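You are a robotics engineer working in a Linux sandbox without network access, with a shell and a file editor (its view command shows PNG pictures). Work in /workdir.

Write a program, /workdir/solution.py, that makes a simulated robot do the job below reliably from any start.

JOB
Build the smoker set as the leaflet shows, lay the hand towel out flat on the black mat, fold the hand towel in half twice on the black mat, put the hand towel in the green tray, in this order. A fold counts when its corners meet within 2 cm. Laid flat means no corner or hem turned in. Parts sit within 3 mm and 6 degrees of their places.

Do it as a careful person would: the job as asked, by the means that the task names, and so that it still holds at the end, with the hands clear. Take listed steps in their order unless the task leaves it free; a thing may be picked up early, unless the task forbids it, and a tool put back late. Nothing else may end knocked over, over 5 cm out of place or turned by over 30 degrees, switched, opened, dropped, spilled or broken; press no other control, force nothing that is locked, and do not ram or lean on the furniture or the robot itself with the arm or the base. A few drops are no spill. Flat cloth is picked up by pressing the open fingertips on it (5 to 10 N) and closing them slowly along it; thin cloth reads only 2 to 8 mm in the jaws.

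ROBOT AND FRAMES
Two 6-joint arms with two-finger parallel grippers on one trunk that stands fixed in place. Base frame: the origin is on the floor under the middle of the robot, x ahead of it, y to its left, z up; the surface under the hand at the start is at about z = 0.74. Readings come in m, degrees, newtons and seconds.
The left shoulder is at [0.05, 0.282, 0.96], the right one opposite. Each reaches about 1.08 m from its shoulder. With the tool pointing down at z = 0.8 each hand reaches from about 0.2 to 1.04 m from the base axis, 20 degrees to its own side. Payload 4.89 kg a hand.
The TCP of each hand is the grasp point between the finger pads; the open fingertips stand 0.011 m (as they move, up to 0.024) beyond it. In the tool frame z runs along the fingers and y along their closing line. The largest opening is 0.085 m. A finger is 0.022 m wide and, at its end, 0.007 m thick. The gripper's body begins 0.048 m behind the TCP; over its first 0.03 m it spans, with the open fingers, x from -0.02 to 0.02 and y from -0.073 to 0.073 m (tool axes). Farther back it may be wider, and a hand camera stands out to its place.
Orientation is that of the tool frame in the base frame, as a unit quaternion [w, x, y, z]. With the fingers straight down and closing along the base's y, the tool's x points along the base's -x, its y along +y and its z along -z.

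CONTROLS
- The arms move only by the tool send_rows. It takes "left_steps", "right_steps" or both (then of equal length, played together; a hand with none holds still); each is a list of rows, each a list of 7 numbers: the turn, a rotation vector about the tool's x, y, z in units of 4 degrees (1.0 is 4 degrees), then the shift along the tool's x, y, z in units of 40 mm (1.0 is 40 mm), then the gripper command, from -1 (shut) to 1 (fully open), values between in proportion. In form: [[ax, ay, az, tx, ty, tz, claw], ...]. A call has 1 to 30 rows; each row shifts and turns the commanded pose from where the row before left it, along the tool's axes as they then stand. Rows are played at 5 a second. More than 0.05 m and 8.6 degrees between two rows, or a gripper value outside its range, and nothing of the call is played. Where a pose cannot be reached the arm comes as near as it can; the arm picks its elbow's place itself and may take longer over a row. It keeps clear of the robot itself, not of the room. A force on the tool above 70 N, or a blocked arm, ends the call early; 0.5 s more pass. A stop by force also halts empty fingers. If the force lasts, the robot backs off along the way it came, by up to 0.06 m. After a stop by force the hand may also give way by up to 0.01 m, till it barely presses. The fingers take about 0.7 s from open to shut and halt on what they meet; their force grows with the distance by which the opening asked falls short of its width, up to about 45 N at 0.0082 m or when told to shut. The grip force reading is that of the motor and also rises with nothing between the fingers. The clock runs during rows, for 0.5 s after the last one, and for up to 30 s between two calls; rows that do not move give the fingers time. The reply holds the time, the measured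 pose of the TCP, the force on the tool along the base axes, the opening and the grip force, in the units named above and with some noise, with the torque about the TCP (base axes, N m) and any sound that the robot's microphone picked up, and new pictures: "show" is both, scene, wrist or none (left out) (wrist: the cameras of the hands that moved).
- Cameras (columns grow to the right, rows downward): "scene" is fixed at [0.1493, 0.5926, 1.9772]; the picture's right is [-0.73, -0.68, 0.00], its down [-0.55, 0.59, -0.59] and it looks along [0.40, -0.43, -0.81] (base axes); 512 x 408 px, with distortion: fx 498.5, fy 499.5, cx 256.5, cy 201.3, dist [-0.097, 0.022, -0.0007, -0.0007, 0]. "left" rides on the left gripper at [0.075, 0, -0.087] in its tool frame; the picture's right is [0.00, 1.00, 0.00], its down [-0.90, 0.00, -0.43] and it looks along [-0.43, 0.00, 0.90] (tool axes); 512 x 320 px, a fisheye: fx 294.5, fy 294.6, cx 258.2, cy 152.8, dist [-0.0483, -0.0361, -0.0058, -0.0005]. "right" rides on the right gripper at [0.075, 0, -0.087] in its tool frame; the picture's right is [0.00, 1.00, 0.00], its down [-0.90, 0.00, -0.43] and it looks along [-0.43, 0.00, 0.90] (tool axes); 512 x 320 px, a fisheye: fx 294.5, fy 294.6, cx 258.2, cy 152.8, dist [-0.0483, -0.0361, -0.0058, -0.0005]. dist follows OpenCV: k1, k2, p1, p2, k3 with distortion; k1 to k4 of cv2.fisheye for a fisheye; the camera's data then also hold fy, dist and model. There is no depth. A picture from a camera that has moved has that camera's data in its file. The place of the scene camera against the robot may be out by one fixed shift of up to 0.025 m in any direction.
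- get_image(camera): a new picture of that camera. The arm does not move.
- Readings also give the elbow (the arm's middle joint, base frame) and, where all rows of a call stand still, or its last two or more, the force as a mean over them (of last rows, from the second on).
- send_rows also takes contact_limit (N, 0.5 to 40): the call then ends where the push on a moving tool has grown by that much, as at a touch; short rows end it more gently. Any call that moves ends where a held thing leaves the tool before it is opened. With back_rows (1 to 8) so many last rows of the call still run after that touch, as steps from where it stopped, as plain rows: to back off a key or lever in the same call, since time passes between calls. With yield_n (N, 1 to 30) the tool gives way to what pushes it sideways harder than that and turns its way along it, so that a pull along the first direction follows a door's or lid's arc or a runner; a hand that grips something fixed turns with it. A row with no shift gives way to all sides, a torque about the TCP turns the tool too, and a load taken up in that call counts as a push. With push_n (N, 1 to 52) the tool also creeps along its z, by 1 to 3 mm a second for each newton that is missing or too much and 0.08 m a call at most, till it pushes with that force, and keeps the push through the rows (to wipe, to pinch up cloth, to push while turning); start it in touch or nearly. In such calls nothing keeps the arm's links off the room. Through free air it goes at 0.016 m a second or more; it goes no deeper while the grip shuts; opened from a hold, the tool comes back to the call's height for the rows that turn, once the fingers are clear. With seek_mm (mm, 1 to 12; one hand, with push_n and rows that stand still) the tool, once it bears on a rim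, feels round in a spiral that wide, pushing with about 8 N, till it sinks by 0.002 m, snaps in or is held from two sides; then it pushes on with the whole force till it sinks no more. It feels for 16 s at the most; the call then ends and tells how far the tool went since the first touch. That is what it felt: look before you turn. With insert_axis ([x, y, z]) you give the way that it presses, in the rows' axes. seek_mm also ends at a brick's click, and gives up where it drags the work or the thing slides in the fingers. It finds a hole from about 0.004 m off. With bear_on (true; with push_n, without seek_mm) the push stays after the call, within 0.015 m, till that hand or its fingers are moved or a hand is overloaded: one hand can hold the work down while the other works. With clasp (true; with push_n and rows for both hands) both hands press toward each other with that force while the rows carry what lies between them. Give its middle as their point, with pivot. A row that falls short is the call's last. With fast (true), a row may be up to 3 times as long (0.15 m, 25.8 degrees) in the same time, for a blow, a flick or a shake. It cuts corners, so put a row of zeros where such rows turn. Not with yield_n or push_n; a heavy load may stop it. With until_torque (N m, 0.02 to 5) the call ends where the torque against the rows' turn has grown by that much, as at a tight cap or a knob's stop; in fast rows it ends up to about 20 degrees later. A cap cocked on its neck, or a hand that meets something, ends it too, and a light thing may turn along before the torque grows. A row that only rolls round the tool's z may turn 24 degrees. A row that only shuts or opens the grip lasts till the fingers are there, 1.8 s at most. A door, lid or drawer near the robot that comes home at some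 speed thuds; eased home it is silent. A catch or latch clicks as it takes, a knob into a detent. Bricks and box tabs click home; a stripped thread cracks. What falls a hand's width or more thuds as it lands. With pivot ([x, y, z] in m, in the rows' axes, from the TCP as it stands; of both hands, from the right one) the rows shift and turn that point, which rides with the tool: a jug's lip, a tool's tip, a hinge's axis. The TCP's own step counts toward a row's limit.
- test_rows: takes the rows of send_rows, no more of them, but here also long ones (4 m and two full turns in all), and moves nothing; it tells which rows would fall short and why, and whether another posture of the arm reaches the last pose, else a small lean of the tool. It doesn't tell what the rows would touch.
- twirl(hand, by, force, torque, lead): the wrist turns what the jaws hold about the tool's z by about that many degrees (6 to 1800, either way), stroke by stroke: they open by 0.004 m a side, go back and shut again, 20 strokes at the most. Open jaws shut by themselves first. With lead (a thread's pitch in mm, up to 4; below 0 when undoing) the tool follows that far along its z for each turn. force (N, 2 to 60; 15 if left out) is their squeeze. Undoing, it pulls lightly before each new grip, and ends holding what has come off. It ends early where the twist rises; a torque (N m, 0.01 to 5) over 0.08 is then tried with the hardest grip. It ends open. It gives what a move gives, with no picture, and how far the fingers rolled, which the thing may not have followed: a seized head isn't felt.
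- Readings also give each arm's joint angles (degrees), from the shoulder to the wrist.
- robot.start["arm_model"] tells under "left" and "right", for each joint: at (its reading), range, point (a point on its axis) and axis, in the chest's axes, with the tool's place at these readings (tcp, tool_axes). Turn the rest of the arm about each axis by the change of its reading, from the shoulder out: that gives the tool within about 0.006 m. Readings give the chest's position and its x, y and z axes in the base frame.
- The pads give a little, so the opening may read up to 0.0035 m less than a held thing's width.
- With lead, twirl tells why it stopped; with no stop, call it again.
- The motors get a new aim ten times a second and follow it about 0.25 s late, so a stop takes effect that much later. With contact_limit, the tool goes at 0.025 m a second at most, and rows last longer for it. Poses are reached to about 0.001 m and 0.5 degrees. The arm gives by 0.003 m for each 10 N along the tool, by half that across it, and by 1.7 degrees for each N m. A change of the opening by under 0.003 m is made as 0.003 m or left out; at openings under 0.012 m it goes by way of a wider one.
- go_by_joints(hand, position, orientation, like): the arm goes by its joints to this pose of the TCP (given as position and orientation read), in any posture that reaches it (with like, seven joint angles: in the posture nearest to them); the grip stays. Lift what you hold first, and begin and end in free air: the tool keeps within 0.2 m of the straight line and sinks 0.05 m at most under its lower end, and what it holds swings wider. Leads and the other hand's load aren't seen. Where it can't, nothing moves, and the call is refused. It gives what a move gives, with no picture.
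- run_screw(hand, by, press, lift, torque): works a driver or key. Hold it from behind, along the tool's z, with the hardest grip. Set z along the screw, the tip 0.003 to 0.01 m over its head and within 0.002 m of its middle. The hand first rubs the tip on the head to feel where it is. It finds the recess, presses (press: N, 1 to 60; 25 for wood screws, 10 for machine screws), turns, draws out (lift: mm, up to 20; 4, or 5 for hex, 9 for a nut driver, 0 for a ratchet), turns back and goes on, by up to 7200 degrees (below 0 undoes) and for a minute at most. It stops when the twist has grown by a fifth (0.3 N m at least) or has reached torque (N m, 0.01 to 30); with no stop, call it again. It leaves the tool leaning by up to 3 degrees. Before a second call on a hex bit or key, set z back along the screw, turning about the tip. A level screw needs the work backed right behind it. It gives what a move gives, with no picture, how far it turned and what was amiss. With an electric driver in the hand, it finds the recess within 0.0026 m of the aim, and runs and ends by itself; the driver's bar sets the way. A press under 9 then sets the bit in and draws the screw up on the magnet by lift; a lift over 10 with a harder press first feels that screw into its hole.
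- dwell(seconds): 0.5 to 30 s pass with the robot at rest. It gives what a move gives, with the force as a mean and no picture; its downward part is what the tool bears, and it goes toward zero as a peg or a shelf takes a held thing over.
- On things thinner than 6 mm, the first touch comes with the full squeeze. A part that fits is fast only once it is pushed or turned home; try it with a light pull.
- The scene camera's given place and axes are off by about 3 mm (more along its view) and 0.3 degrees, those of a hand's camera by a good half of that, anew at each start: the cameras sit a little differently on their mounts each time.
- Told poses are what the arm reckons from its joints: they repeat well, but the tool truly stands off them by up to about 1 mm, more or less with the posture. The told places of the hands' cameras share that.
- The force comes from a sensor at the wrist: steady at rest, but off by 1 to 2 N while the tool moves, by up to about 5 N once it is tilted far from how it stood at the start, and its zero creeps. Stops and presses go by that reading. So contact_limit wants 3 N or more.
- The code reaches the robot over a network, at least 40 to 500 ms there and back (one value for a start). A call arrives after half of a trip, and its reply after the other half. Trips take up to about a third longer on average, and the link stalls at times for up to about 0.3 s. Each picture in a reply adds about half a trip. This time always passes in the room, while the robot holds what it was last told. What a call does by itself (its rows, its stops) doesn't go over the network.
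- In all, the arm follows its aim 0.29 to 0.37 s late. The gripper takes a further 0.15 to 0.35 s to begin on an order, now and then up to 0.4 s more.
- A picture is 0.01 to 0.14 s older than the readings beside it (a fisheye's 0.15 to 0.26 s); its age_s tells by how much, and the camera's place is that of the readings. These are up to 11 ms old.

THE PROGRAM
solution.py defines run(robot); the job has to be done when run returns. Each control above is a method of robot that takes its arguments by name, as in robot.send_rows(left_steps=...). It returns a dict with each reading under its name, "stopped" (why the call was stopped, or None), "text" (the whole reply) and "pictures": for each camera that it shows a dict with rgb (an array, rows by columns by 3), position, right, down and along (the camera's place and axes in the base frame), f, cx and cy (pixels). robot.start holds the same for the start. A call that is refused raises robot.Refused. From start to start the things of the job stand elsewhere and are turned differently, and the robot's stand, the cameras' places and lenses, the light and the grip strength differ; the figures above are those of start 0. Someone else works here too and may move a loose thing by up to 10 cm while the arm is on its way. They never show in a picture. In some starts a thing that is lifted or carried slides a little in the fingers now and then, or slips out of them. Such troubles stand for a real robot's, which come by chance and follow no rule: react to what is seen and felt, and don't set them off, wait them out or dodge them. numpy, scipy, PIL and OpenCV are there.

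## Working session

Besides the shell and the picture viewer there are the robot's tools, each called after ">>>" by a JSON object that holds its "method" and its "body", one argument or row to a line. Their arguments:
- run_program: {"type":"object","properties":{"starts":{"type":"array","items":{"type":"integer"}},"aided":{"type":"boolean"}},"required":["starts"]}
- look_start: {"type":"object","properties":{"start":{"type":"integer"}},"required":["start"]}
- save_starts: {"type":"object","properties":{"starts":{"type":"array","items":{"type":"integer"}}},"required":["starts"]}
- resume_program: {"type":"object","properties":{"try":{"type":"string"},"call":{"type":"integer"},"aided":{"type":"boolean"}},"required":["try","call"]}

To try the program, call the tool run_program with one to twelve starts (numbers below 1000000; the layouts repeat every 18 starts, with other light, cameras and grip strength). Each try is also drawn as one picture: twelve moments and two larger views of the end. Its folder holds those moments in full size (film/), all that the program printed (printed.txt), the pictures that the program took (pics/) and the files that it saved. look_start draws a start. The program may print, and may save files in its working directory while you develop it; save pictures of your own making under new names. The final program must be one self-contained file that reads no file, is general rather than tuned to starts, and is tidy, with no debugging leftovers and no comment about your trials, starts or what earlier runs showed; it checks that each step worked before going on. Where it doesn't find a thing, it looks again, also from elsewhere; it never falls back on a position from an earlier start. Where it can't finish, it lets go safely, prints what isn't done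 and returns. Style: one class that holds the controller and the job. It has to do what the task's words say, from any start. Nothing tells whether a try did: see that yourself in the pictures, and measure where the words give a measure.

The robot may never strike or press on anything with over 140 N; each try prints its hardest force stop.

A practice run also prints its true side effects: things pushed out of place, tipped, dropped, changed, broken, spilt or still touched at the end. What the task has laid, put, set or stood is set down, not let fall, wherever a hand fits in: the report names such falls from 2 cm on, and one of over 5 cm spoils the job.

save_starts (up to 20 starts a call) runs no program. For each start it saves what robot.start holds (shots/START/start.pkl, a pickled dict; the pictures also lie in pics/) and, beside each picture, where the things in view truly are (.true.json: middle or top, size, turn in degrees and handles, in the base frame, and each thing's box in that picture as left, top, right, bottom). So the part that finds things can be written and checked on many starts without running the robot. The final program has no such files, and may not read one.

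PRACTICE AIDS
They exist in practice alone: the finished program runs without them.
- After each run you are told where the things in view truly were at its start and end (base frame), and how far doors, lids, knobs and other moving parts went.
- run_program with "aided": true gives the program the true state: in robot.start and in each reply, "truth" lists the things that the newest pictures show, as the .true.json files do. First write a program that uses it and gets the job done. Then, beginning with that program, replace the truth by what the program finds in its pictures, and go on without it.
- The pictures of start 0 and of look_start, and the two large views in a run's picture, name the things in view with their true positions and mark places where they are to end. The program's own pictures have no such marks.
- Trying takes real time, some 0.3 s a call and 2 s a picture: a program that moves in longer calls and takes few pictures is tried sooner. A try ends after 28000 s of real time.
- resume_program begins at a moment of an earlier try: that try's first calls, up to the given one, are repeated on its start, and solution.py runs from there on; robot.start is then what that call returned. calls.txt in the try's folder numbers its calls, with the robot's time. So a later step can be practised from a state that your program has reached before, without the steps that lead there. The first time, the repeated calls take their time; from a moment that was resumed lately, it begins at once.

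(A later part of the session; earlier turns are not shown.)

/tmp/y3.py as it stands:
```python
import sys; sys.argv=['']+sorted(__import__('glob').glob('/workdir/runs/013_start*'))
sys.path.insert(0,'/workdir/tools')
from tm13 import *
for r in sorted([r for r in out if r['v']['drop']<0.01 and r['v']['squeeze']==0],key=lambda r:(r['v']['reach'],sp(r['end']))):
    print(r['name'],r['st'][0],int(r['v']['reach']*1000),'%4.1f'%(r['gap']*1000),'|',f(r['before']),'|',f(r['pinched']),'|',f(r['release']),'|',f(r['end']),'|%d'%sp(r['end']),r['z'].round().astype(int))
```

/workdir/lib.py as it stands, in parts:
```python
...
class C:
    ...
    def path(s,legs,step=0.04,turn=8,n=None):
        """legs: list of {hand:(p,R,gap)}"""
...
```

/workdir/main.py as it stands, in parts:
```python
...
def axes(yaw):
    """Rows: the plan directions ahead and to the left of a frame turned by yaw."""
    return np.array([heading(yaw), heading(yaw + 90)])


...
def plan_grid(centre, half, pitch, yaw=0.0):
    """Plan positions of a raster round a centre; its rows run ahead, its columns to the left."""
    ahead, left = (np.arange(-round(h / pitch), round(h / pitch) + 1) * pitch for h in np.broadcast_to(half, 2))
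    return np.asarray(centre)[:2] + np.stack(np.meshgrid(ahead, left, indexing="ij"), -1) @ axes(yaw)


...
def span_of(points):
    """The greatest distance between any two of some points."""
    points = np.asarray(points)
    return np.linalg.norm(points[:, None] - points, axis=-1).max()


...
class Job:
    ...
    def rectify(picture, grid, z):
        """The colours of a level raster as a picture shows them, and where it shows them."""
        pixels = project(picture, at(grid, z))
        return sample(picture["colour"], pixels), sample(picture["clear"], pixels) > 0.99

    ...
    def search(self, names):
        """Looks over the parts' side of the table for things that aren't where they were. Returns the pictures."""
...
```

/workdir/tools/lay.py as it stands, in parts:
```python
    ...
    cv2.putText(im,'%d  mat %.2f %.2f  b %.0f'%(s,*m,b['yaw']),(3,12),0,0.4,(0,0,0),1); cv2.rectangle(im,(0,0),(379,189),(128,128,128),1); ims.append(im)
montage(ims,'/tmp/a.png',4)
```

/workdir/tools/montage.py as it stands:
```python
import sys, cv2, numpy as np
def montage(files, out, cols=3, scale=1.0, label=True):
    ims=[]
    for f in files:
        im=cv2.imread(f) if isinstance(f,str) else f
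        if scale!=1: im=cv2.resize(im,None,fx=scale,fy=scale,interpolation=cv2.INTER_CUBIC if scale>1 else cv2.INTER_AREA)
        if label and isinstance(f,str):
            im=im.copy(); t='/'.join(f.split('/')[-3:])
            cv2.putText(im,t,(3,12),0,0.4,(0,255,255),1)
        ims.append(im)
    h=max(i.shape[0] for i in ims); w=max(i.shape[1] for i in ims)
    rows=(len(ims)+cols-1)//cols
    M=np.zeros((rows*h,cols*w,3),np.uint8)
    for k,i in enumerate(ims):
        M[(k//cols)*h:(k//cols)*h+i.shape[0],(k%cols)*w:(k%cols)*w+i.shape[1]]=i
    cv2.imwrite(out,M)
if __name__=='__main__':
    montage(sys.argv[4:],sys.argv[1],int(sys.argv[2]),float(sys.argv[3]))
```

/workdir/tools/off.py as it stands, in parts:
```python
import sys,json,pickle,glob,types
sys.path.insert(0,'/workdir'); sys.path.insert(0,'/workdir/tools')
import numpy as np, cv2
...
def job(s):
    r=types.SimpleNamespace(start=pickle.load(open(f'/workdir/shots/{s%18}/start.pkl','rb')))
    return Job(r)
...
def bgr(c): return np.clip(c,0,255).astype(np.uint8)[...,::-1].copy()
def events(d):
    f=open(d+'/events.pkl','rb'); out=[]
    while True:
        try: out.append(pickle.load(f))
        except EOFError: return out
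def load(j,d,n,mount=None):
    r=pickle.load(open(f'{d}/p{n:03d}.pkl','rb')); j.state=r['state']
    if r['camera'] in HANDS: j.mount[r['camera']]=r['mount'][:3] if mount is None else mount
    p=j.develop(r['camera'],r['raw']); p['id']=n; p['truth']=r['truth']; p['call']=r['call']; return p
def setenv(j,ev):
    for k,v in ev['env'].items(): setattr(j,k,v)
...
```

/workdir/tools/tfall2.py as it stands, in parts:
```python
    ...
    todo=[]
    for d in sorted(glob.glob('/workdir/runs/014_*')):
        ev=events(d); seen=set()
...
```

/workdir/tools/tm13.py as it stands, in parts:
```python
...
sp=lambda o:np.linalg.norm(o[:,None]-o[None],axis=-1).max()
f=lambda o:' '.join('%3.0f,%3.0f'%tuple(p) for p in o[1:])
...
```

```bash
cd /workdir; for s in 108 109 112 113 115 116 120 121 118 122 124; do echo "== $s"; grep -E '^(STEP fold2|ENDS|PILE|INTRAY)' runs/015_start$s/log.txt | sed -E 's/([0-9])\.[0-9]+([],])/\1\2/g; /^STEP/!s/, /,/g' > /tmp/x; grep -E '^(STEP fold2|ENDS|PILE|INTRAY)' runs/015_start$s/log.txt | python3 -c "
import sys,re
out=''
for l in sys.stdin:
    v=[float(x) for x in re.findall(r'-?\d+\.\d+',l)]
    if l.startswith('ENDS'): out+='\n  E '+' '.join('%3.0f'%x for x in v)
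    elif l.startswith('STEP'): out+=' | land '+' '.join('%4.1f'%(x*1000) for x in v)
    elif l.startswith('PILE'): out+=' | 3rd %3.0f %3.0f top %3.0f %3.0f near %3.0f %3.0f outer %3.0f %3.0f span %.1f'%tuple(v[2:])
    else: out+=' | tray '+' '.join('%.0f'%x for x in v[2:])
print(out[1:])"; done
```

```text
== 108
  E   8   4   1   4 | land -0.3  5.2 | 3rd   5  10 top   1  -1 near   4  10 outer   4  10 span 12.0 | tray -0 9 0 10 10
== 109
  E  10   6   2   2 | land -1.0  3.6 | 3rd   5  16 top   1   1 near   1   3 outer   8  16 span 18.2
  E  -2   4  -1   4 | land  0.8  2.3 | 3rd   5   4 top   4  -7 near  -1   3 outer  -1   4 span 12.2 | tray 1 10 1 11 11
== 112
  E   7   5  -8   2 | land -1.7  3.4 | 3rd   1   9 top   6  -5 near   3   9 outer   3   9 span 14.4 | tray 0 14 1 14 14
== 113
  E   5   6  -0   7 | land  1.7  3.6 | 3rd   6   5 top   4  -9 near  -1  -1 outer   3   5 span 15.1 | tray -8 6 -2 12 13
== 115
  E  -1   6  -6   4 | land -1.0 -0.2 | 3rd  -1  12 top   2   3 near   1  12 outer   0  12 span 12.5 | tray 1 10 1 9 10
== 116
  E   4   6  -3   6 | land  0.9 -0.9 | 3rd   4   7 top   4  -7 near  -1   6 outer  -1   7 span 14.6 | tray -4 11 -3 12 12
== 120
  E  10   4  -0   1 | land  1.7  4.0 | 3rd   6   6 top   3  -8 near   2   3 outer   3   6 span 14.8 | tray 4 16 4 16 17
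== 121
  E   8   3  -6   5 | land -1.7  4.9 | 3rd  -3   8 top   1  -6 near   0   8 outer   1   8 span 14.2 | tray -2 13 -2 13 13
== 118
  E  13   4   5   4 | land  2.1  4.9 | 3rd   8  -0 top  -0 -10 near  -3  -0 outer  -3  -0 span 19.1
  E   7  -4  -0  -2 | land  1.1  8.1 | 3rd   5   1 top   2 -13 near  -1  -0 outer   1   1 span 14.6 | tray -3 17 2 20 20
  E   9   5   7   6 | land  1.5  3.8 | 3rd   7   5 top  -2 -10 near  -1  -0 outer  11   5 span 20.6
  E   6  10   6   7 | land -2.5  4.1 | 3rd   7   8 top  -1 -12 near   1   1 outer   7   8 span 23.2
  E   6   7   5   6 | land -0.9  4.7 | 3rd   8   5 top  -0 -11 near   1   0 outer   6   5 span 19.1
  E   2   8   7   8 | land  1.2  2.3 | 3rd  12   7 top   2  -9 near  -1  -0 outer   4   7 span 19.4
  E  23   7  10   6
  E  11   7   9   3 | land  0.0  3.6 | 3rd  14   4 top   2 -10 near   0  -0 outer   9   4 span 19.7
  E   9   7   4   2 | land  0.3  4.1 | 3rd   7   6 top  -0 -11 near   1   1 outer   9   6 span 19.7
  E   9   5   2   4 | land -0.1  5.1 | 3rd   8   8 top   4  -9 near   0  -0 outer   8   8 span 17.6 | tray 1 12 3 13 14
== 122
  E  19   6   5   2
  E  16  10   6   4
  E  12   5   3   7 | land  0.0  7.0 | 3rd  14   4 top   8 -25 near   3  -0 outer   8   4 span 30.2
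  E  16   1  -2   7
  E  11   8   5   5 | land  0.3  3.6 | 3rd   1   3 top  -7 -14 near  -1   0 outer   5   3 span 28.0
  E  17   7   8   6
  E   6   7   4   6 | land  0.0  4.0 | 3rd   4   4 top  -3 -13 near   2   0 outer   7   4 span 22.0
  E  12  -3  10   8 | land -0.4  5.8 | 3rd  15   4 top   1 -11 near   3  -1 outer  10   4 span 20.5
  E -16  -2  -5   9
  E  -1   6   1   6 | land  3.3  3.4 | 3rd   1   2 top  -3 -14 near  -4   2 outer  -5   2 span 19.7
  E  -7  -1  -9   8 | land  2.4 -1.6 | 3rd  -3  11 top   3 -16 near  -9  11 outer  -9  11 span 29.9
  E  10   7   7   4 | land  2.0  4.6 | 3rd   8   4 top  -1 -13 near   1   0 outer   6   4 span 22.8
== 124
  E  -5   3  -9   4 | land  0.3  3.1 | 3rd  -3   8 top   3 -10 near  -3   2 outer  -0   8 span 18.8
  E  12   2  -6   2 | land  0.7  3.7 | 3rd  -3   6 top  -0 -11 near   1   6 outer   1   6 span 18.2
  E   8  -1  -9  -3 | land  1.7  5.3 | 3rd  -3  14 top   3  -3 near  -7  -4 outer   1  14 span 19.5
  E -10  -3 -23   1
  E  -3   4  -7   4 | land -0.8  3.4 | 3rd  -2  10 top   2  -4 near   2  10 outer   1  10 span 15.0 | tray -6 10 -6 10 12
```

```bash
cd /workdir; cat > tools/cview.py <<'E'
import sys; sys.path.insert(0,'/workdir/tools')
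from off import *
# cview.py run first last : rectified corner views with the found points
d='/workdir/runs/'+sys.argv[1]; ev=[e for e in events(d) if e['tag']=='corner']; ev=ev[int(sys.argv[2]):int(sys.argv[3]) or None]; ims=[]
for e in ev:
    j=job(0); setenv(j,e); p=load(j,d,e['pic']); local=plan_grid([0.02,0.02],0.04,0.0003)
    col,seen=j.rectify(p,e['corner']+local@e['own'],j.table+e['height']); im=bgr(col*235/np.percentile(col,98))
    if e['found'] is not None:
        for q,c in zip((e['found']-e['corner'])@e['own'].T,((0,0,255),(0,200,0),(255,0,0))):
            a,b=(q+0.02)/0.0003; cv2.circle(im,(int(b),int(a)),4,c,1)
    cv2.putText(im,f"{e['pic']} lean{np.degrees(np.arccos(-p['along'][2])):.0f} h{p['position'][2]-.74:.2f}",(2,260),0,0.45,(0,0,255)); ims.append(im)
while len(ims)%5: ims.append(0*im)
cv2.imwrite('/tmp/a.png',np.vstack([np.hstack(ims[i:i+5]) for i in range(0,len(ims),5)]))
E
python3 tools/cview.py 015_start122 -10 0; grep -A14 "STEP fold2" runs/015_start122/log.txt | tail -15 | cut -c1-170
```

```text
STEP fold2 [0.002, 0.0046]
 #1423 t 4333.4 19  l [0.7472, -0.1745, 0.8417] F[-1.7, 0.2, 1.7] g0.0488   rt4
 #1424 t 4335.1 4  l [0.7463, -0.1738, 0.7736] F[-1.7, 0.2, 1.9] g0.0488   rt2
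 #1425 t 4338.7 13 {'push_n': 7} l [0.7453, -0.1504, 0.7755] F[-1.3, -3.7, 8.0] g0.0076   rt11
 #1426 t 4340.1 2  l [0.7457, -0.1486, 0.7865] F[-2.1, 0.0, 1.5] g0.0072   rt5
PINCH ['left'] -> ['left'] [0.0072]
 #1427 t 4344.4 17  l [0.7348, 0.0653, 0.7778] F[-3.1, 0.7, 3.1] g0.0068   rt18
 #1428 t 4348.8 17  l [0.7337, 0.0738, 0.8702] F[-2.0, 0.3, 1.2] g0.0296   rt13
 #1429 t 4353.3 18  l [0.7366, 0.1284, 1.0749] F[-2.2, 0.2, 1.3] g0.0852 r [0.7364, -0.1096, 1.0753] F[2.3, -0.5, -1.4] g0.0852   rt5
 #1430 pic left
 #1431 pic right
TOWEL pics [372, 373] area 0.25 True {'centre': [0.7355, 0.017], 'yaw': 3.0324, 'size': [0.137, 0.1415], 'misfit': 0.0098, 'corner_gap': 0.012} TRUE None
 #1432 t 4358.2 15  r [0.5012, -0.4566, 1.0408] F[2.6, 0.0, -1.9] g0.0852   rt4
 #1433 t 4361.5 12  l [0.6718, 0.0295, 0.8234] F[-1.6, 0.3, 2.2] g0.0852   rt3
 #1434 pic left
```

View /tmp/a.png

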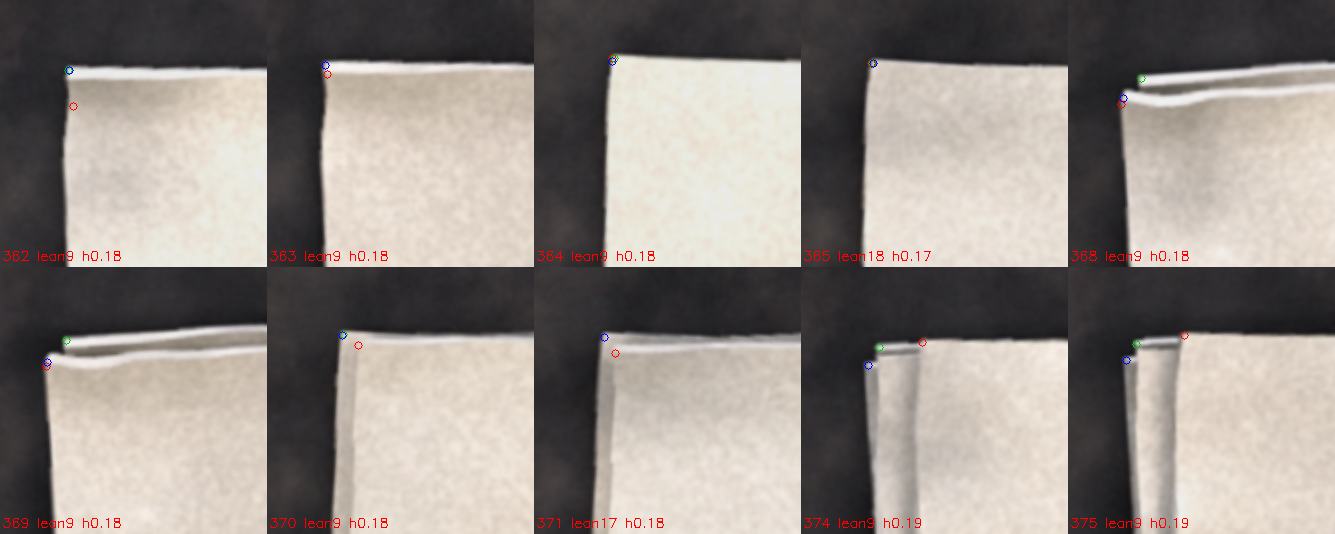

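```bash
cd /workdir; cat tools/tm13.py; echo ------; cat tools/y3.py | head -50; ls tools
```

```text
import sys
sys.path.insert(0,'/workdir/tools')
from off import *
"""corner offsets (towel frame, relative to corner 1) before, at pinch, at release, after a transfer and after a pat"""
out=[]
for d in sys.argv[1:]:
    ev=events(d); j=job(0); order=None; name=d.split('start')[1].strip('/'); rec=None; done=None
    def off(e,yaw):
        c=np.array(e['truth']['hand towel']['own_corners'])[order]
        return (c[:,:2]-c[0,:2])@axes(yaw).T*1000
    for e in ev:
        if e['tag']=='order': order=e['order']
        if e['tag']=='towel' and e['towel'] is not None:
            setenv(j,e); sh=j.towel_rectangle(e['towel'])
            if e['stage'] in('move','tray') and rec and 'release' in rec:
                rec['end']=off(e,yaw1); rec['v']=e['v']; rec['name']=name+':%d'%e['pics'][0]; rec['st']=e['stage']; rec['sh']=sh; rec['z']=np.array(e['truth']['hand towel']['own_corners'])[order][:,2]*1000-742; out.append(rec); done=rec
            rec=None; last=e; yaw0=sh['yaw']
        if e['tag']=='patted': done['pat']=off(e,yaw1); last=e
        if e['tag']=='pinched' and e['stage'] in('move','tray'):
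            rec=dict(before=off(last,yaw0),pinched=off(e,yaw0),gap=e['gaps']['left']); yaw1=wrap(j.places['tray'][3],90) if e['stage']=='tray' else j.mat_yaw
        if e['tag']=='release' and rec: rec['release']=off(e,yaw1); rec['gap2']=e['gaps']['left']
sp=lambda o:np.linalg.norm(o[:,None]-o[None],axis=-1).max()
f=lambda o:' '.join('%3.0f,%3.0f'%tuple(p) for p in o[1:])
if __name__=='__main__':
  for key in sorted({str(r['v']) for r in out}):
    g=[r for r in out if str(r['v'])==key]; ok=[r for r in g if sp(r['end'])<45]
    print(key,len(g),'gap %.1f..%.1f'%(min(r['gap'] for r in g)*1000,max(r['gap'] for r in g)*1000))
    print('    ',' '.join('%s%d>%d>%d'%(r['st'][0],sp(r['before']),sp(r['release']),sp(r['end']))+('p%d'%sp(r['pat']) if 'pat' in r else '') for r in g))
    for a,b in(('before','release'),('release','end'),('before','end')):
        D=np.array([r[b]-r[a] for r in ok]); print('      %7s>%7s'%(a,b),f(np.median(D,0)),' sd',f(D.std(0)))
  D=np.array([r['pat']-r['end'] for r in out if 'pat' in r]); print('pat',f(np.median(D,0)),' sd',f(D.std(0)))
------
import sys; sys.path.insert(0,'/workdir/tools')
from off import *
R=pickle.load(open('/workdir/tools/stage13.pkl','rb')); sp=lambda o:np.linalg.norm(o[:,None,:2]-o[None,:,:2],axis=-1).max()
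def fit(n,y,**X):
    A=np.c_[np.ones(len(y)),np.array(list(X.values())).T]; w=np.linalg.lstsq(A,y,rcond=None)[0]; r=y-A@w; se=np.sqrt(np.diag(np.linalg.inv(A.T@A))*r.var()*len(y)/(len(y)-len(w)))
    print(n,'mean %.1f sd %.1f res %.1f'%(y.mean(),y.std(),r.std()),'c %.1f'%w[0],{k:'%.2f±%.2f'%(a,b) for k,a,b in zip(X,w[1:],se[1:])})
D=[]
for st,c in R:
    if st!='fold2' or any(c[k]['P'] is None for k in c if k!='fold2'): continue
    sh=c['fold1']['sh']; A=axes(sh['yaw']); f=lambda p:(np.asarray(p)[...,:2]-sh['centre'])@A.T*1000
    D.append(dict(p1=f(c['flat']['P'][1:].mean(0)),p4=f(c['flatR']['P'][1:].mean(0)),t2=f(c['fold1']['P'][0]),t3=f(c['fold1R']['P'][0]),C1=f(c['fold1']['c']),C2=f(c['fold2']['c']),land=np.array(c['fold2']['v']['landing'])*1000,skew=c['fold1']['v']['skew']*1000,dip=c['fold1']['v']['dip'][0]>0,dip2=c['fold2']['v']['dip'][1]>5,size=sh['size']*1000,flat=c['flat']['sh']['size']*1000))
D={k:np.array([d[k] for d in D],float) for k in D[0]}; globals().update(D); print(len(p1))
L,Rr=C1[:,1]-C1[:,0],C1[:,2]-C1[:,3]
for n,y in(('Lx',L[:,0]),('Rx',Rr[:,0]),('Ly',L[:,1]),('Ry',Rr[:,1])): fit(n,y,skew=skew,dip=dip)
e4=C2[:,3]-C2[:,0]; e3=C2[:,2]-C2[:,3]; e2=C2[:,1]-C2[:,0]
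fit('x4',e4[:,0],lx=land[:,0],d=p4[:,0]-p1[:,0]); fit('x4',e4[:,0],lx=land[:,0],d=p4[:,0]-p1[:,0],r=t3[:,0]-p4[:,0],dip2=dip2)
fit('y4',e4[:,1],ly=land[:,1],lx=land[:,0],y1=p1[:,1]-137,y3=t3[:,1]+137); fit('y4',e4[:,1],ly=land[:,1],lx=land[:,0],y1=p1[:,1]-137,y3=t3[:,1]+137,y4=p4[:,1]+137,dip2=dip2)
fit('y4',e4[:,1],ly=land[:,1],lx=land[:,0],y1=p1[:,1]-size[:,1]/2,y3=t3[:,1]+size[:,1]/2,y4=p4[:,1]+size[:,1]/2,w=size[:,1]-275)
fit('x3-4',e3[:,0],r=t3[:,0]-p4[:,0],lx=land[:,0]); fit('y3-4',e3[:,1],r=t3[:,1]-p4[:,1],ly=land[:,1],dip2=dip2)
fit('x2',e2[:,0],l=t2[:,0]-p1[:,0]); fit('y2',e2[:,1],l=t2[:,1]-p1[:,1])
print('land',land.mean(0),land.std(0),'y1',(p1[:,1]-137).mean(),(t3[:,1]+137).mean())
# spread if the landing were right, with the residual noise
rng=np.random.default_rng(0)
for aim in((3,-3.5),(1,-4),(3,-6),(0,-6),(5,-5)):
    S=np.array([sp(np.array([[0,0],a,n,n+b])) for a,b in zip(e2,e3) for n in aim+rng.normal(0,[3,4.5],(200,2))]); print(aim,[round((S<t).mean(),2) for t in(15,16,17.5,20)])
print(np.sort(np.linalg.norm(e3,axis=1)).round())
cdata.py
crop.py
cview.py
dry.py
dryfall.py
geo.py
lay.py
montage.py
off.py
ptruth.py
raw.py
stage13.pkl
t1.py
t2.py
t3.py
t4.py
t5.py
t6.py
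t7.py
t8.py
t9.py
tclose.py
tcorn.py
tf13.py
tfall.py
tfall2.py
tflat.py
tfold.py
tfold1.py
tland.py
tlog.py
tm13.py
tmove.py
tparts.py
transfers13.pkl
tseq.py
tslip.py
tstage.py
tsum.py
tv.py
vclose.py
y1.py
y2.py
y3.py
y4.py
```

```bash
cd /workdir; python3 tools/y3.py; cat > tools/y5.py <<'E'
import sys; sys.path.insert(0,'/workdir/tools')
from off import *
R=pickle.load(open('/workdir/tools/stage13.pkl','rb')); sp=lambda o:span_of(np.array(o)[:,:2])
rows=[]
for st,c in R:
    if st!='fold2' or any(c[k]['P'] is None for k in c): continue
    sh=c['fold1']['sh']; A=axes(sh['yaw']); f=lambda p:(np.asarray(p)[...,:2]-sh['centre'])@A.T*1000
    first=f(c['flat']['P'][1:].mean(0))+[2.5,0]; fourth=f(c['flatR']['P'][1:].mean(0))+[2.5,0]; second=f(c['fold1']['P'][0])-1; third=f(c['fold1R']['P'][0])-1
    top,near,outer=f(c['fold2']['P']); C=f(c['fold2']['c']); t3=np.array([top[0]+third[0]-fourth[0]+3,outer[1]])
    rows.append((sp(C),sp([first,second,t3,top,near,outer]),sp([top,near,outer]),sp([first,top,near,outer]),sp([first,second,top,near,outer]),*(first-C[0]),*(second-C[1]),*(t3-C[2]),*(top-C[3]),*(C[1]-C[0]),*(C[2]-C[3]),*(C[3]-C[0])))
r=np.array(rows); r=r[r[:,0].argsort()]; np.set_printoptions(linewidth=200,suppress=True)
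for x in r: print(' '.join('%4.0f'%v+(' |' if i in(0,4,12) else '') for i,v in enumerate(x)))
ok=r[:,0]<26; print((r[ok,1:5]-r[ok,:1]).mean(0).round(1),(r[ok,1:5]-r[ok,:1]).std(0).round(1)); print(r[ok,5:].mean(0).round(1),r[ok,5:].std(0).round(1))
E
python3 tools/y5.py
```

```text
41
Lx mean 2.4 sd 4.8 res 4.6 c -0.2 {'skew': '0.67±0.53', 'dip': '2.49±1.51'}
Rx mean -0.6 sd 5.4 res 5.4 c -0.5 {'skew': '-0.08±0.63', 'dip': '0.09±1.80'}
Ly mean 1.7 sd 3.4 res 2.5 c -1.1 {'skew': '1.54±0.29', 'dip': '-0.48±0.84'}
Ry mean 3.3 sd 2.8 res 2.3 c 1.1 {'skew': '1.11±0.27', 'dip': '0.01±0.77'}
x4 mean 5.7 sd 7.1 res 3.3 c -0.3 {'lx': '1.60±0.14', 'd': '1.16±0.20'}
x4 mean 5.7 sd 7.1 res 3.0 c 1.2 {'lx': '1.39±0.15', 'd': '0.74±0.25', 'r': '-0.31±0.12', 'dip2': '0.62±1.01'}
y4 mean -5.2 sd 7.3 res 5.5 c -10.5 {'ly': '0.84±0.38', 'lx': '0.72±0.19', 'y1': '-0.68±0.45', 'y3': '-0.08±0.34'}
y4 mean -5.2 sd 7.3 res 5.3 c -9.0 {'ly': '0.82±0.40', 'lx': '0.70±0.19', 'y1': '-0.53±0.53', 'y3': '0.04±0.35', 'y4': '-0.26±0.46', 'dip2': '-3.04±1.85'}
y4 mean -5.2 sd 7.3 res 5.5 c -11.1 {'ly': '0.77±0.41', 'lx': '0.70±0.20', 'y1': '-0.56±0.56', 'y3': '-0.06±0.38', 'y4': '-0.21±0.51', 'w': '0.02±0.56'}
x3-4 mean 1.8 sd 6.0 res 2.7 c -0.4 {'r': '0.97±0.08', 'lx': '0.05±0.08'}
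y3-4 mean 15.4 sd 3.3 res 3.1 c 16.3 {'r': '-0.17±0.14', 'ly': '-0.21±0.16', 'dip2': '0.07±1.03'}
x2 mean 1.5 sd 4.9 res 2.6 c -2.9 {'l': '0.74±0.07'}
y2 mean 1.6 sd 3.2 res 1.1 c -1.6 {'l': '1.00±0.06'}
land [2.83158238 2.91094715] [5.14729099 3.3618834 ] y1 -1.3227470200646476 1.0463027612797908
(3, -3.5) [np.float64(0.23), np.float64(0.32), np.float64(0.54), np.float64(0.74)]
(1, -4) [np.float64(0.25), np.float64(0.35), np.float64(0.57), np.float64(0.76)]
(3, -6) [np.float64(0.24), np.float64(0.34), np.float64(0.58), np.float64(0.77)]
(0, -6) [np.float64(0.26), np.float64(0.36), np.float64(0.6), np.float64(0.8)]
(5, -5) [np.float64(0.22), np.float64(0.31), np.float64(0.53), np.float64(0.73)]
[11. 12. 12. 12. 12. 12. 13. 13. 13. 14. 14. 14. 14. 15. 15. 15. 15. 15.
 16. 16. 16. 16. 16. 17. 17. 17. 17. 17. 17. 18. 18. 18. 19. 19. 20. 20.
 21. 22. 23. 24. 30.]
  13 |   13   12   13   13 |   -2    1   -3    1   -3    1   -2    1 |   -2    1   -2   12   -0    1
  13 |   14   13   13   14 |    2   -0   -2   -1   -0    1   -1    1 |   -2    5   -1   12    8   -4
  14 |   14   14   14   14 |   -1    1   -2    2   -1    0   -1    0 |   -4    2   -5   13    4   -5
  14 |   14   12   14   14 |    1    1   -0    3   -4    2    2    1 |    0   -1   -2   11    3    2
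  14 |   17   13   13   15 |   -1   -1   -0   -0   -4    1   -4    2 |    5    2   -5   13   -2   -9
  14 |   16   15   15   16 |   -1   -1   -2    1   -2    1   -3    0 |    7    1    3   14   -1  -11
  15 |   18   14   17   17 |    0    0   -1    1    2    2    2    2 |    0    3    7   10    0    3
  15 |   16   14   16   16 |    1    0    4    1   -4    1   -2    1 |    3    1    1   13    4    1
  15 |   15   15   15   15 |    2   -2    4   -1    5   -2    1   -2 |    6    0   -2   15    6   -8
  15 |   15   15   15   15 |   -3    1    4    0   -3   -1   -2    0 |    2   -2    3   15    1  -12
  16 |   17   17   17   17 |   -1    0   -1    1   -3   -0   -2   -1 |   -2    4    5   15    4   -6
  16 |   17   17   17   17 |    1    1   -1    0   -0    1    0    1 |    3   11   -0   12   12   -2
  16 |   18   16   16   16 |    1   -4    3   -3    2   -0   -1   -2 |    1    6    6   14    1  -10
  16 |   18   16   16   18 |    0   -2    3   -0    0   -2   -1   -2 |    3    2    3   16    2  -14
  17 |   19   19   19   19 |   -1    1    5    3   -0    3   -0    1 |    3   -5    6   16    1  -12
  17 |   18   17   17   18 |    4   -1   -1   -1    2   -2    1   -1 |    3    2   -4   17    6  -15
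  17 |   22   18   18   18 |   -1    2    2    1    5    2   -1    1 |    3    1    2   17   11   -6
  17 |   19   19   19   19 |    0    2    3    6   -1    3    1    2 |    4    1    7   16   -1   -5
  18 |   18   18   18   18 |    0   -3    5   -1    1   -2    1   -2 |    1   -0   -1   18    5  -10
  19 |   19   19   19   19 |    2   -2    5   -1   -3   -2   -1   -2 |    2   -3   -2   19    6  -15
  19 |   19   19   19   19 |    1    1    1   -1   -1    0    0    0 |    4    4   -1   16   14   -2
  20 |   20   20   20   20 |   -4   -3    1   -0    0   -1    1   -1 |   -2   -1   10   17  -10  -16
  21 |   22   22   22   22 |    3    3   -1    3    0    2    1    1 |   -3    1    4   14    8    1
  21 |   23   23   23   23 |   -0    1    3   -1   -3    1   -2   -1 |   -3   -2   -4   17   16   -4
  21 |   21   21   21   21 |   -3    3    5    5   -3    1   -1    2 |   -7   -1    3   21   -3   -7
  21 |   19   14   14   14 |   -1   -3    1   -3   -3   -0   -1   -2 |    5    5    9   10   12   -6
  22 |   23   23   23   23 |   -1   -0   -2   -0   -2   -2   -1   -3 |    2    1   12   18   -2   -9
  22 |   25   24   24   24 |    2    2    7    4    4    2    3    1 |   -2   -4   -3   19   15   -6
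  22 |   24   22   22   24 |    2    3   -1    3    5    1   -1   -1 |   -5    6  -10   17   13   -7
  22 |   22   22   22   22 |    2   -2    3   -1   -2   -1   -0   -1 |    8    3   11   14    9   -4
  23 |   24   24   24   24 |   -2   -1   -2    1   -1    1   -2    0 |    0   -2    9   21  -10  -18
  24 |   23   23   23   23 |    1    1    0    1   -1   -0   -2   -0 |    3    2    6   15   13   -1
  24 |   22   13   13   22 |   -1    2    0    2    1    2    4    1 |   20    2    4   11   -2   -9
  24 |   26   26   26   26 |    0   -1    1   -1   -1   -0    1   -2 |   11    3   13   20   -1  -16
  25 |   24   24   24   24 |    3    2    1    1   -0   -2    2   -1 |    8    3   13   13    5    4
  25 |   25   25   25   25 |   -2    1   -2    1   -1   -1   -2   -0 |   -2    1   -2   13   16    7
  26 |   25   25   25   25 |    2   -0    0   -0   -5    0   -1    0 |   -4    4   -8   15   22    4
  29 |   27   27   27   27 |   -0    3   -0    5    0    1    1    1 |   -6   -3    3   14    7    7
  29 |   29   25   28   28 |    2   -0   -1   -1   -0    1   -0    0 |    1    3   -0   15   16    9
  31 |   30   30   30   30 |    1    2    5    2   -2    0   -1    1 |   -4    2    3   16   11   11
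[ 0.8 -0.4 -0.2  0.3] [1.4 2.4 2.4 1.7]
[ 0.1  0.2  1.2  0.7 -0.6  0.2 -0.3 -0.1  2.   1.5  2.5 15.2  4.6 -6.4] [1.8 1.8 2.6 2.  2.6 1.5 1.7 1.3 4.9 3.1 5.7 2.9 6.6 6.2]
```

```bash
cd /workdir; cat > tools/tops.py <<'E'
import sys,re
for d in sys.argv[1:]:
    out=d[-3:]+': '
    for l in open(d+'/log.txt'):
        if l.startswith('STEP'):
            k=l.split()[1]; out+={'lay':' L','trail':' T','drag':' D','fold1':'\n     f1','fold2':' f2','tray':' tray'}[k]
        elif l.startswith('PINCH'):
            a,b=re.findall(r'\[(.*?)\]',l)[:2]
            if a!=b: out+='!'+''.join(x.strip(" '")[0] for x in a.split(',') if x.strip() not in b)
        elif l.startswith('REFUSED'): out+='#'
        elif l.startswith('TOWEL pics'):
            a=float(re.search(r'area ([\d.]+)',l).group(1)); s=eval(re.search(r'(\{.*\})',l).group(1))
            out+=' %d'%(a*100)
            if a>0.93: out+='(%d,%d m%d c%d y%d)'%(s['size'][0]*1000,s['size'][1]*1000,s['misfit']*1000,s['corner_gap']*1000,s['yaw'])
    print(out)
E
python3 tools/tops.py runs/015_start1{08,09,12,13,15,16,20,21,18,22,24}
```

```text
108:  42 D 79 L!l 79 L T 47 T 52 L 101(274,278 m6 c8 y0) L 102(277,278 m3 c4 y0)
     f1 51 f2 25 tray 23
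109:  36 D 69 L 102(278,279 m3 c4 y0)
     f1 51 f2 26 26 T 52 L 102(278,278 m10 c3 y1) L 102(277,278 m4 c3 y0)
     f1 51 f2 26 tray 24
112:  36 D!l 37 D 57 L T 43 L 97(275,274 m32 c42 y0) L 100(275,275 m3 c4 y0)
     f1 50 f2 26 tray 23
113:  41 D!l 44 D 60 L 81 L 101(276,277 m3 c4 y-1)
     f1 49 f2 25 tray 26
115:  30 D 55 L 100(276,274 m3 c4 y0)
     f1 51 f2 26 tray 23
116:  38 D 56 L 71 L 102(277,278 m4 c5 y0)
     f1 50 f2 26 tray 24
120:  36 D!l 37 D 77 L!l 78 L 66!l 67 L 101(277,277 m4 c5 y3)
     f1 50 f2 26 tray 25
121:  35 D 56 L T 35!l 35 T 48 L 73 L 101(275,277 m3 c5 y0)
     f1 50 f2 25 tray 23
118:  39 D 67 L 101(277,278 m4 c6 y0) L 103(279,279 m3 c4 y0)
     f1 51 f2 26 26 T 56 L 76 L 75 L 101(277,278 m4 c6 y0) L 102(278,279 m4 c6 y0)
     f1 50 f2 26 tray 24 24 T 72 L 98(271,276 m14 c10 y5) L 98(273,277 m18 c17 y2) L 100(275,277 m12 c14 y6) L 103(280,279 m4 c5 y0)
     f1 51 f2 27 27 T 30!l 28 T 32 T 44 L 61 L 66 L 68 L 71 T 45 L T 40 L 102(278,278 m3 c4 y-2)
     f1 51 f2 27 27 T 42 L 57 L 102(278,278 m3 c3 y0)
     f1 51 f2 27 26 T 39 L 55 L 54 L 54 T 36 L 54 L T 40 T 37 L 87 L 102(278,278 m5 c7 y0) L 102(278,278 m4 c5 y2)
     f1 51 f2 27 26 T 47 L!r 48 L 57 L 103(279,278 m4 c3 y0)
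     f1 51 52 L 57 L 102(278,279 m4 c3 y0)
     f1 51 f2 27 26 T 51 L 89 L 101(277,277 m4 c4 y0)
     f1 50 f2 27 27 T 48 L 56 L 103(279,280 m2 c3 y0)
     f1 51 f2 26 tray 24
122:  36 D 68 L 101(277,277 m3 c4 y0)
     f1 50 50 L 54 L 99(274,274 m4 c4 y0)
     f1 50 50 L 55 L 101(277,277 m2 c2 y0)
     f1 50 f2 26 26 T 27 T 39 L!r 39 L 53 L 101(277,276 m4 c4 y-2)
     f1 50 50 L 54 L 52 T 34 T 43 L 65 L 100(276,275 m5 c6 y0) L 100(276,275 m3 c4 y0)
     f1 50 f2 26 26 T 43 L 54 L 75 L 92 L 100(274,274 m4 c4 y0)
     f1 50 50 L 55 L 52 L 50 T 53 L 56 L 57!l 57 L 60 L 64!l 63 L 66 L 68!l 68 L 70 L 72 T 48 L!r 49 L 69 T 55 L 55 L 56 T 44 L 64 L 101(277,276 m3 c5 y0)
     f1 50 f2 26 26 T 41 L 57 L 94(273,262 m15 c14 y0) L 101(277,275 m3 c5 y0)
     f1 50 f2 26 26 T 41 L 96(265,274 m11 c12 y5) L 102(278,277 m2 c3 y0)
     f1 50 50 L 51 L 51 T 41 L 59 L 57 L 56 T 39 L 61 L 101(278,276 m3 c4 y1)
     f1 50 f2 26 26 T 60 L 100(276,275 m3 c4 y-2)
     f1 50 f2 27 26 T 43 L 49 L 101(277,276 m5 c5 y0) L 101(277,275 m3 c4 y3)
     f1 49 f2 25
124:  34 D!l 36 D 59 L 76 L!r 79 L 79!l 79 L 81 L 99(273,276 m4 c5 y0)
     f1 50 f2 25 25 T 46 L 56 L 60 L 60 T 45 T 61 L 99(272,276 m3 c3 y0)
     f1 49 f2 25 25 T 47 L 57 L 56 L 54 T 43 L 83 L 100(273,278 m4 c5 y-4)
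     f1 50 f2 25 25 T 47 L 45 L 51 T 40 L 64 L 99(273,275 m3 c3 y4)
     f1 50 51 L 51 L 50 T 33 T 41 L T 46!l 46 L T 26!l 26 T 40 L T 26 D 37!l 38 L 66 L 99(274,273 m3 c4 y-3)
     f1 49 f2 25 tray 24
```

```bash
cd /workdir; cat > tools/tscore.py <<'E'
import re,glob,sys,collections,numpy as np
S=collections.defaultdict(list); D=collections.defaultdict(list)
for d in sorted(sum([glob.glob('/workdir/runs/'+a+'_start*') for a in sys.argv[1:]],[])):
    L=[l for l in open(d+'/log.txt') if not l.startswith(' #')]
    for l,n in zip(L,L[1:]+['']):
        m=re.match(r'MEASURE (\w+) pic \[(.*?)\] (\w+) .*\] (-?[\d.]+) TRUE (.*)',l)
        if m and m.group(1)!='board' and m.group(3)=='True':
            t=eval(m.group(5)); tilted=bool(t and t[3]>8)
            kind='seat' if n.startswith('SITS') else 'loose' if ',' in m.group(2) else 'hover'
            S[m.group(1),kind,tilted].append((float(m.group(4)),d[-3:]))
        m=re.match(r'DEPTH (\w+) \[.*?\] (-?[\d.]+)',l)
        if m: D[m.group(1)].append((float(m.group(2)),d[-3:]))
for k in sorted(S):
    v=sorted(S[k]); print(k,len(v),'low',' '.join('%.2f:%s'%x for x in v[:5]),'med %.2f max %.2f'%(v[len(v)//2][0],v[-1][0]))
for k in D:
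    v=sorted(D[k]); print('DEPTH',k,len(v),' '.join('%.1f:%s'%x for x in v[:4]),'med',v[len(v)//2][0],' '.join('%.1f:%s'%x for x in v[-4:]))
E
python3 tools/tscore.py 013 015; grep -hE "^ #.*stopped" runs/015_*/log.txt | sed -E 's/.*(stopped in row) [0-9]+/\1/' | cut -c1-60 | sed -E 's/[0-9.]+/N/g' | sort | uniq -c
```

```text
('basket', 'hover', False) 25 low 0.38:120 0.39:115 0.40:t68 0.42:112 0.43:118 med 0.46 max 0.55
('basket', 'loose', False) 34 low 0.27:110 0.29:110 0.30:110 0.30:110 0.30:110 med 0.53 max 0.59
('basket', 'seat', False) 22 low 0.46:116 0.46:t68 0.53:t61 0.56:108 0.56:112 med 0.58 max 0.65
('coaster', 'hover', False) 24 low 0.50:109 0.51:108 0.51:t54 0.51:t71 0.52:112 med 0.53 max 0.59
('coaster', 'loose', False) 24 low 0.49:t69 0.53:120 0.54:108 0.54:110 0.54:115 med 0.57 max 0.62
('coaster', 'seat', False) 24 low 0.28:116 0.56:110 0.56:118 0.57:120 0.57:t64 med 0.61 max 0.68
('dish', 'hover', False) 23 low 0.50:113 0.55:115 0.56:t59 0.57:t59 0.58:108 med 0.60 max 0.64
('dish', 'loose', False) 23 low 0.61:120 0.61:t61 0.61:t68 0.62:115 0.64:t58 med 0.66 max 0.68
('dish', 'seat', False) 22 low 0.58:120 0.58:t68 0.59:115 0.59:122 0.59:t56 med 0.61 max 0.65
('glass', 'hover', False) 24 low 0.62:122 0.65:t61 0.65:t68 0.66:t71 0.68:108 med 0.74 max 0.79
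('glass', 'loose', False) 24 low 0.61:t69 0.64:t68 0.64:t71 0.68:t54 0.69:108 med 0.71 max 0.76
('glass', 'seat', False) 24 low 0.44:116 0.55:t68 0.60:110 0.60:122 0.60:t69 med 0.64 max 0.69
('lid', 'hover', False) 23 low 0.43:115 0.44:120 0.47:108 0.47:109 0.47:t59 med 0.50 max 0.59
('lid', 'loose', False) 24 low 0.34:120 0.35:115 0.37:108 0.39:121 0.40:t61 med 0.45 max 0.50
('lid', 'seat', False) 21 low 0.38:116 0.38:120 0.40:122 0.41:t58 0.41:t61 med 0.45 max 0.50
('stone', 'hover', False) 24 low 0.42:110 0.42:120 0.42:t71 0.44:115 0.46:t61 med 0.50 max 0.60
('stone', 'loose', False) 24 low 0.46:120 0.49:t66 0.50:108 0.51:t56 0.52:115 med 0.56 max 0.66
('stone', 'seat', False) 24 low 0.58:t59 0.59:116 0.59:118 0.61:113 0.63:t71 med 0.65 max 0.71
('tin', 'hover', False) 22 low 0.46:109 0.49:t71 0.50:113 0.50:120 0.52:122 med 0.58 max 0.65
('tin', 'loose', False) 21 low 0.49:118 0.49:t59 0.50:115 0.51:t61 0.52:108 med 0.53 max 0.59
('tin', 'seat', False) 22 low 0.53:t68 0.54:t59 0.56:t66 0.57:113 0.57:t58 med 0.61 max 0.66
('top', 'hover', False) 27 low 0.45:120 0.46:115 0.46:122 0.47:118 0.47:121 med 0.50 max 0.56
('top', 'loose', False) 27 low 0.51:t61 0.52:t69 0.53:115 0.53:t68 0.53:t71 med 0.57 max 0.60
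('top', 'seat', False) 24 low 0.45:116 0.55:108 0.55:110 0.55:t61 0.55:t68 med 0.58 max 0.63
DEPTH coaster 23 -0.4:113 -0.3:t56 -0.3:t70 -0.2:t58 med -0.0 0.3:118 0.3:120 0.3:121 1.9:115
DEPTH glass 24 -3.9:116 -0.4:113 -0.3:t56 -0.2:t66 med 0.1 0.2:t69 0.4:t58 0.4:t59 0.9:t71
DEPTH top 24 -3.8:116 -0.7:113 -0.7:t68 -0.2:t54 med -0.0 0.3:124 0.3:118 0.5:110 5.5:t62
DEPTH basket 22 -3.7:116 -1.2:121 -0.9:t66 -0.8:112 med -0.1 0.1:118 0.3:t62 0.3:120 0.4:t56
DEPTH lid 23 -4.0:116 -1.4:t59 -1.0:121 -0.8:108 med -0.1 0.2:115 0.2:120 0.3:112 0.3:t68
DEPTH tin 37 -1.2:t58 -0.8:124 -0.6:113 -0.5:t62 med 0.2 6.9:108 6.9:t71 7.0:116 7.0:t71
DEPTH dish 26 -0.3:t56 -0.2:113 -0.1:112 -0.1:121 med 0.2 1.5:108 4.9:t70 6.1:t70 7.1:t58
     43 stopped in row (left hand): the force on the tool changed by
      7 stopped in row (left hand): the held thing left the tool; th
    165 stopped in row (right hand): the force on the tool changed b
     14 stopped in row (right hand): the held thing left the tool; t
```

```bash
cd /workdir; for d in runs/015_*; do awk -v d=${d: -3} '/^PLAN/{n=$2} /^STEP/{n=$2} /held thing left/{ match($0,/[lr] \[[^]]*\]/); print d,n,$1,"rows",$4,substr($0,RSTART,RLENGTH), substr($0,index($0,"stopped in"),18)}' $d/log.txt; done; grep -E "MEASURE (top|dish|tin|basket)" runs/014_start77/log.txt runs/014_start75/log.txt | awk '{print}' | grep -E ", (180|80|46|68|89)\)" | grep True | cut -c10-190 | head -20
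```

```text
108 lay #215 rows 2 l [0.6327, 0.0739, 0.7838] stopped in row 2 (
110 basket #100 rows 22 r [0.7869, -0.224, 0.8301] stopped in row 8 (
116 coaster #39 rows 16 r [0.6993, -0.2124, 0.797] stopped in row 14 
118 lay #923 rows 2 l [0.5488, 0.1165, 0.7836] stopped in row 2 (
120 lay #205 rows 2 l [0.5278, 0.0528, 0.7822] stopped in row 2 (
122 lay #618 rows 13 l [0.9262, 0.0394, 0.7701] stopped in row 9 (
122 lay #660 rows 13 l [0.7881, 0.0732, 0.7723] stopped in row 7 (
122 lay #719 rows 13 l [0.6836, 0.0706, 0.7728] stopped in row 9 (
122 lay #733 rows 2 l [0.8053, -0.1939, 0.7827] stopped in row 2 (
122 lay #752 rows 13 l [0.6856, 0.0688, 0.7727] stopped in row 7 (
122 lay #885 rows 13 l [0.6723, 0.0617, 0.7727] stopped in row 9 (
122 lay #988 rows 13 l [0.6866, -0.0776, 0.7717] stopped in row 9 (
122 lay #1193 rows 13 l [0.6898, 0.0672, 0.7723] stopped in row 7 (
124 lay #212 rows 2 l [0.5832, 0.6257, 0.7801] stopped in row 2 (
124 lay #234 rows 2 l [0.6085, 0.6271, 0.7807] stopped in row 2 (
124 lay #243 rows 17 l [0.6079, 0.6203, 0.8181] stopped in row 4 (
124 lay #318 rows 13 l [0.5403, 0.548, 0.7697] stopped in row 7 (
124 trail #735 rows 30 l [0.5282, 0.3719, 0.8304] stopped in row 30 
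124 lay #762 rows 13 l [0.6188, 0.5695, 0.7703] stopped in row 9 (
124 trail #768 rows 30 l [0.7139, 0.6052, 1.1568] stopped in row 8 (
124 drag #787 rows 2 l [0.5847, 0.3291, 0.79] stopped in row 2 (
start77/log.txt:MEASURE basket pic [45, 46] True [0.6368, 0.0514, 0.742, 0.0] moved [1.3, 4.6, 0.0] 0.21 TRUE ([0.635, 0.043], 0.735, 176.0, 46)
start77/log.txt:MEASURE top pic [94, 95] True [0.5969, -0.263, 0.74, 0.0] moved [-0.4, 0.0, 0.0] 0.36 TRUE ([0.598, -0.263], 0.74, 151.0, 180)
start77/log.txt:MEASURE top pic [117, 118] True [0.5971, -0.2632, 0.74, 0.0] moved [0.2, -0.1, 0.0] 0.36 TRUE ([0.598, -0.263], 0.74, 151.0, 180)
start77/log.txt:MEASURE top pic [119] True [0.5982, -0.2629, 0.74, 0.0] moved [1.0, 0.3, 0.0] 0.32 TRUE ([0.598, -0.263], 0.74, 151.0, 180)
start77/log.txt:MEASURE top pic [120, 121] True [0.5973, -0.2632, 0.74, 0.0] moved [0.2, 0.0, 0.0] 0.37 TRUE ([0.598, -0.263], 0.74, 151.0, 180)
start77/log.txt:MEASURE top pic [122] True [0.5979, -0.263, 0.74, 0.0] moved [0.6, 0.2, 0.0] 0.33 TRUE ([0.598, -0.263], 0.74, 151.0, 180)
start77/log.txt:MEASURE top pic [123, 124] True [0.5971, -0.2629, 0.74, 0.0] moved [-0.2, 0.2, 0.0] 0.36 TRUE ([0.598, -0.263], 0.74, 151.0, 180)
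start77/log.txt:MEASURE top pic [125] True [0.5982, -0.2631, 0.74, 0.0] moved [1.0, -0.2, 0.0] 0.33 TRUE ([0.598, -0.263], 0.74, 151.0, 180)
start77/log.txt:MEASURE top pic [126, 127] True [0.5972, -0.2624, 0.74, 0.0] moved [0.1, 0.5, 0.0] 0.36 TRUE ([0.598, -0.263], 0.74, 151.0, 180)
start77/log.txt:MEASURE top pic [128] True [0.5982, -0.2626, 0.74, 0.0] moved [1.0, -0.1, 0.0] 0.33 TRUE ([0.598, -0.263], 0.74, 151.0, 180)
start77/log.txt:MEASURE top pic [129, 130] True [0.5972, -0.2626, 0.74, 0.0] moved [0.0, -0.1, 0.0] 0.36 TRUE ([0.598, -0.263], 0.74, 151.0, 180)
start77/log.txt:MEASURE top pic [131] True [0.5982, -0.2624, 0.74, 0.0] moved [1.0, 0.1, 0.0] 0.33 TRUE ([0.598, -0.263], 0.74, 151.0, 180)
start77/log.txt:MEASURE top pic [132, 133] True [0.5975, -0.2629, 0.74, 0.0] moved [0.3, -0.4, 0.0] 0.36 TRUE ([0.598, -0.263], 0.74, 151.0, 180)
start77/log.txt:MEASURE top pic [134] True [0.5982, -0.2626, 0.74, 0.0] moved [0.7, 0.3, 0.0] 0.32 TRUE ([0.598, -0.263], 0.74, 151.0, 180)
start77/log.txt:MEASURE top pic [135, 136] True [0.5974, -0.2623, 0.74, 0.0] moved [-0.1, 0.6, 0.0] 0.37 TRUE ([0.598, -0.263], 0.74, 151.0, 180)
start77/log.txt:MEASURE top pic [137] True [0.5984, -0.2623, 0.74, 0.0] moved [1.0, 0.0, 0.0] 0.32 TRUE ([0.598, -0.263], 0.74, 151.0, 180)
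start77/log.txt:MEASURE top pic [138, 139] True [0.597, -0.2624, 0.74, 0.0] moved [-0.4, -0.1, 0.0] 0.36 TRUE ([0.598, -0.263], 0.74, 151.0, 180)
start77/log.txt:MEASURE top pic [140] True [0.5981, -0.2621, 0.74, 0.0] moved [1.0, 0.3, 0.0] 0.32 TRUE ([0.598, -0.263], 0.74, 151.0, 180)
start75/log.txt:MEASURE tin pic [58, 59] True [0.5021, 0.1938, 0.742, 0.0] moved [-2.2, 1.2, 0.0] 0.62 TRUE ([0.502, 0.192], 0.742, -78.0, 180)
start75/log.txt:MEASURE dish pic [75, 76] True [0.5047, 0.198, 0.742, 0.0] moved [1.8, -7.0, 0.0] 0.28 TRUE ([0.486, -0.026], 0.732, -47.0, 80)
```

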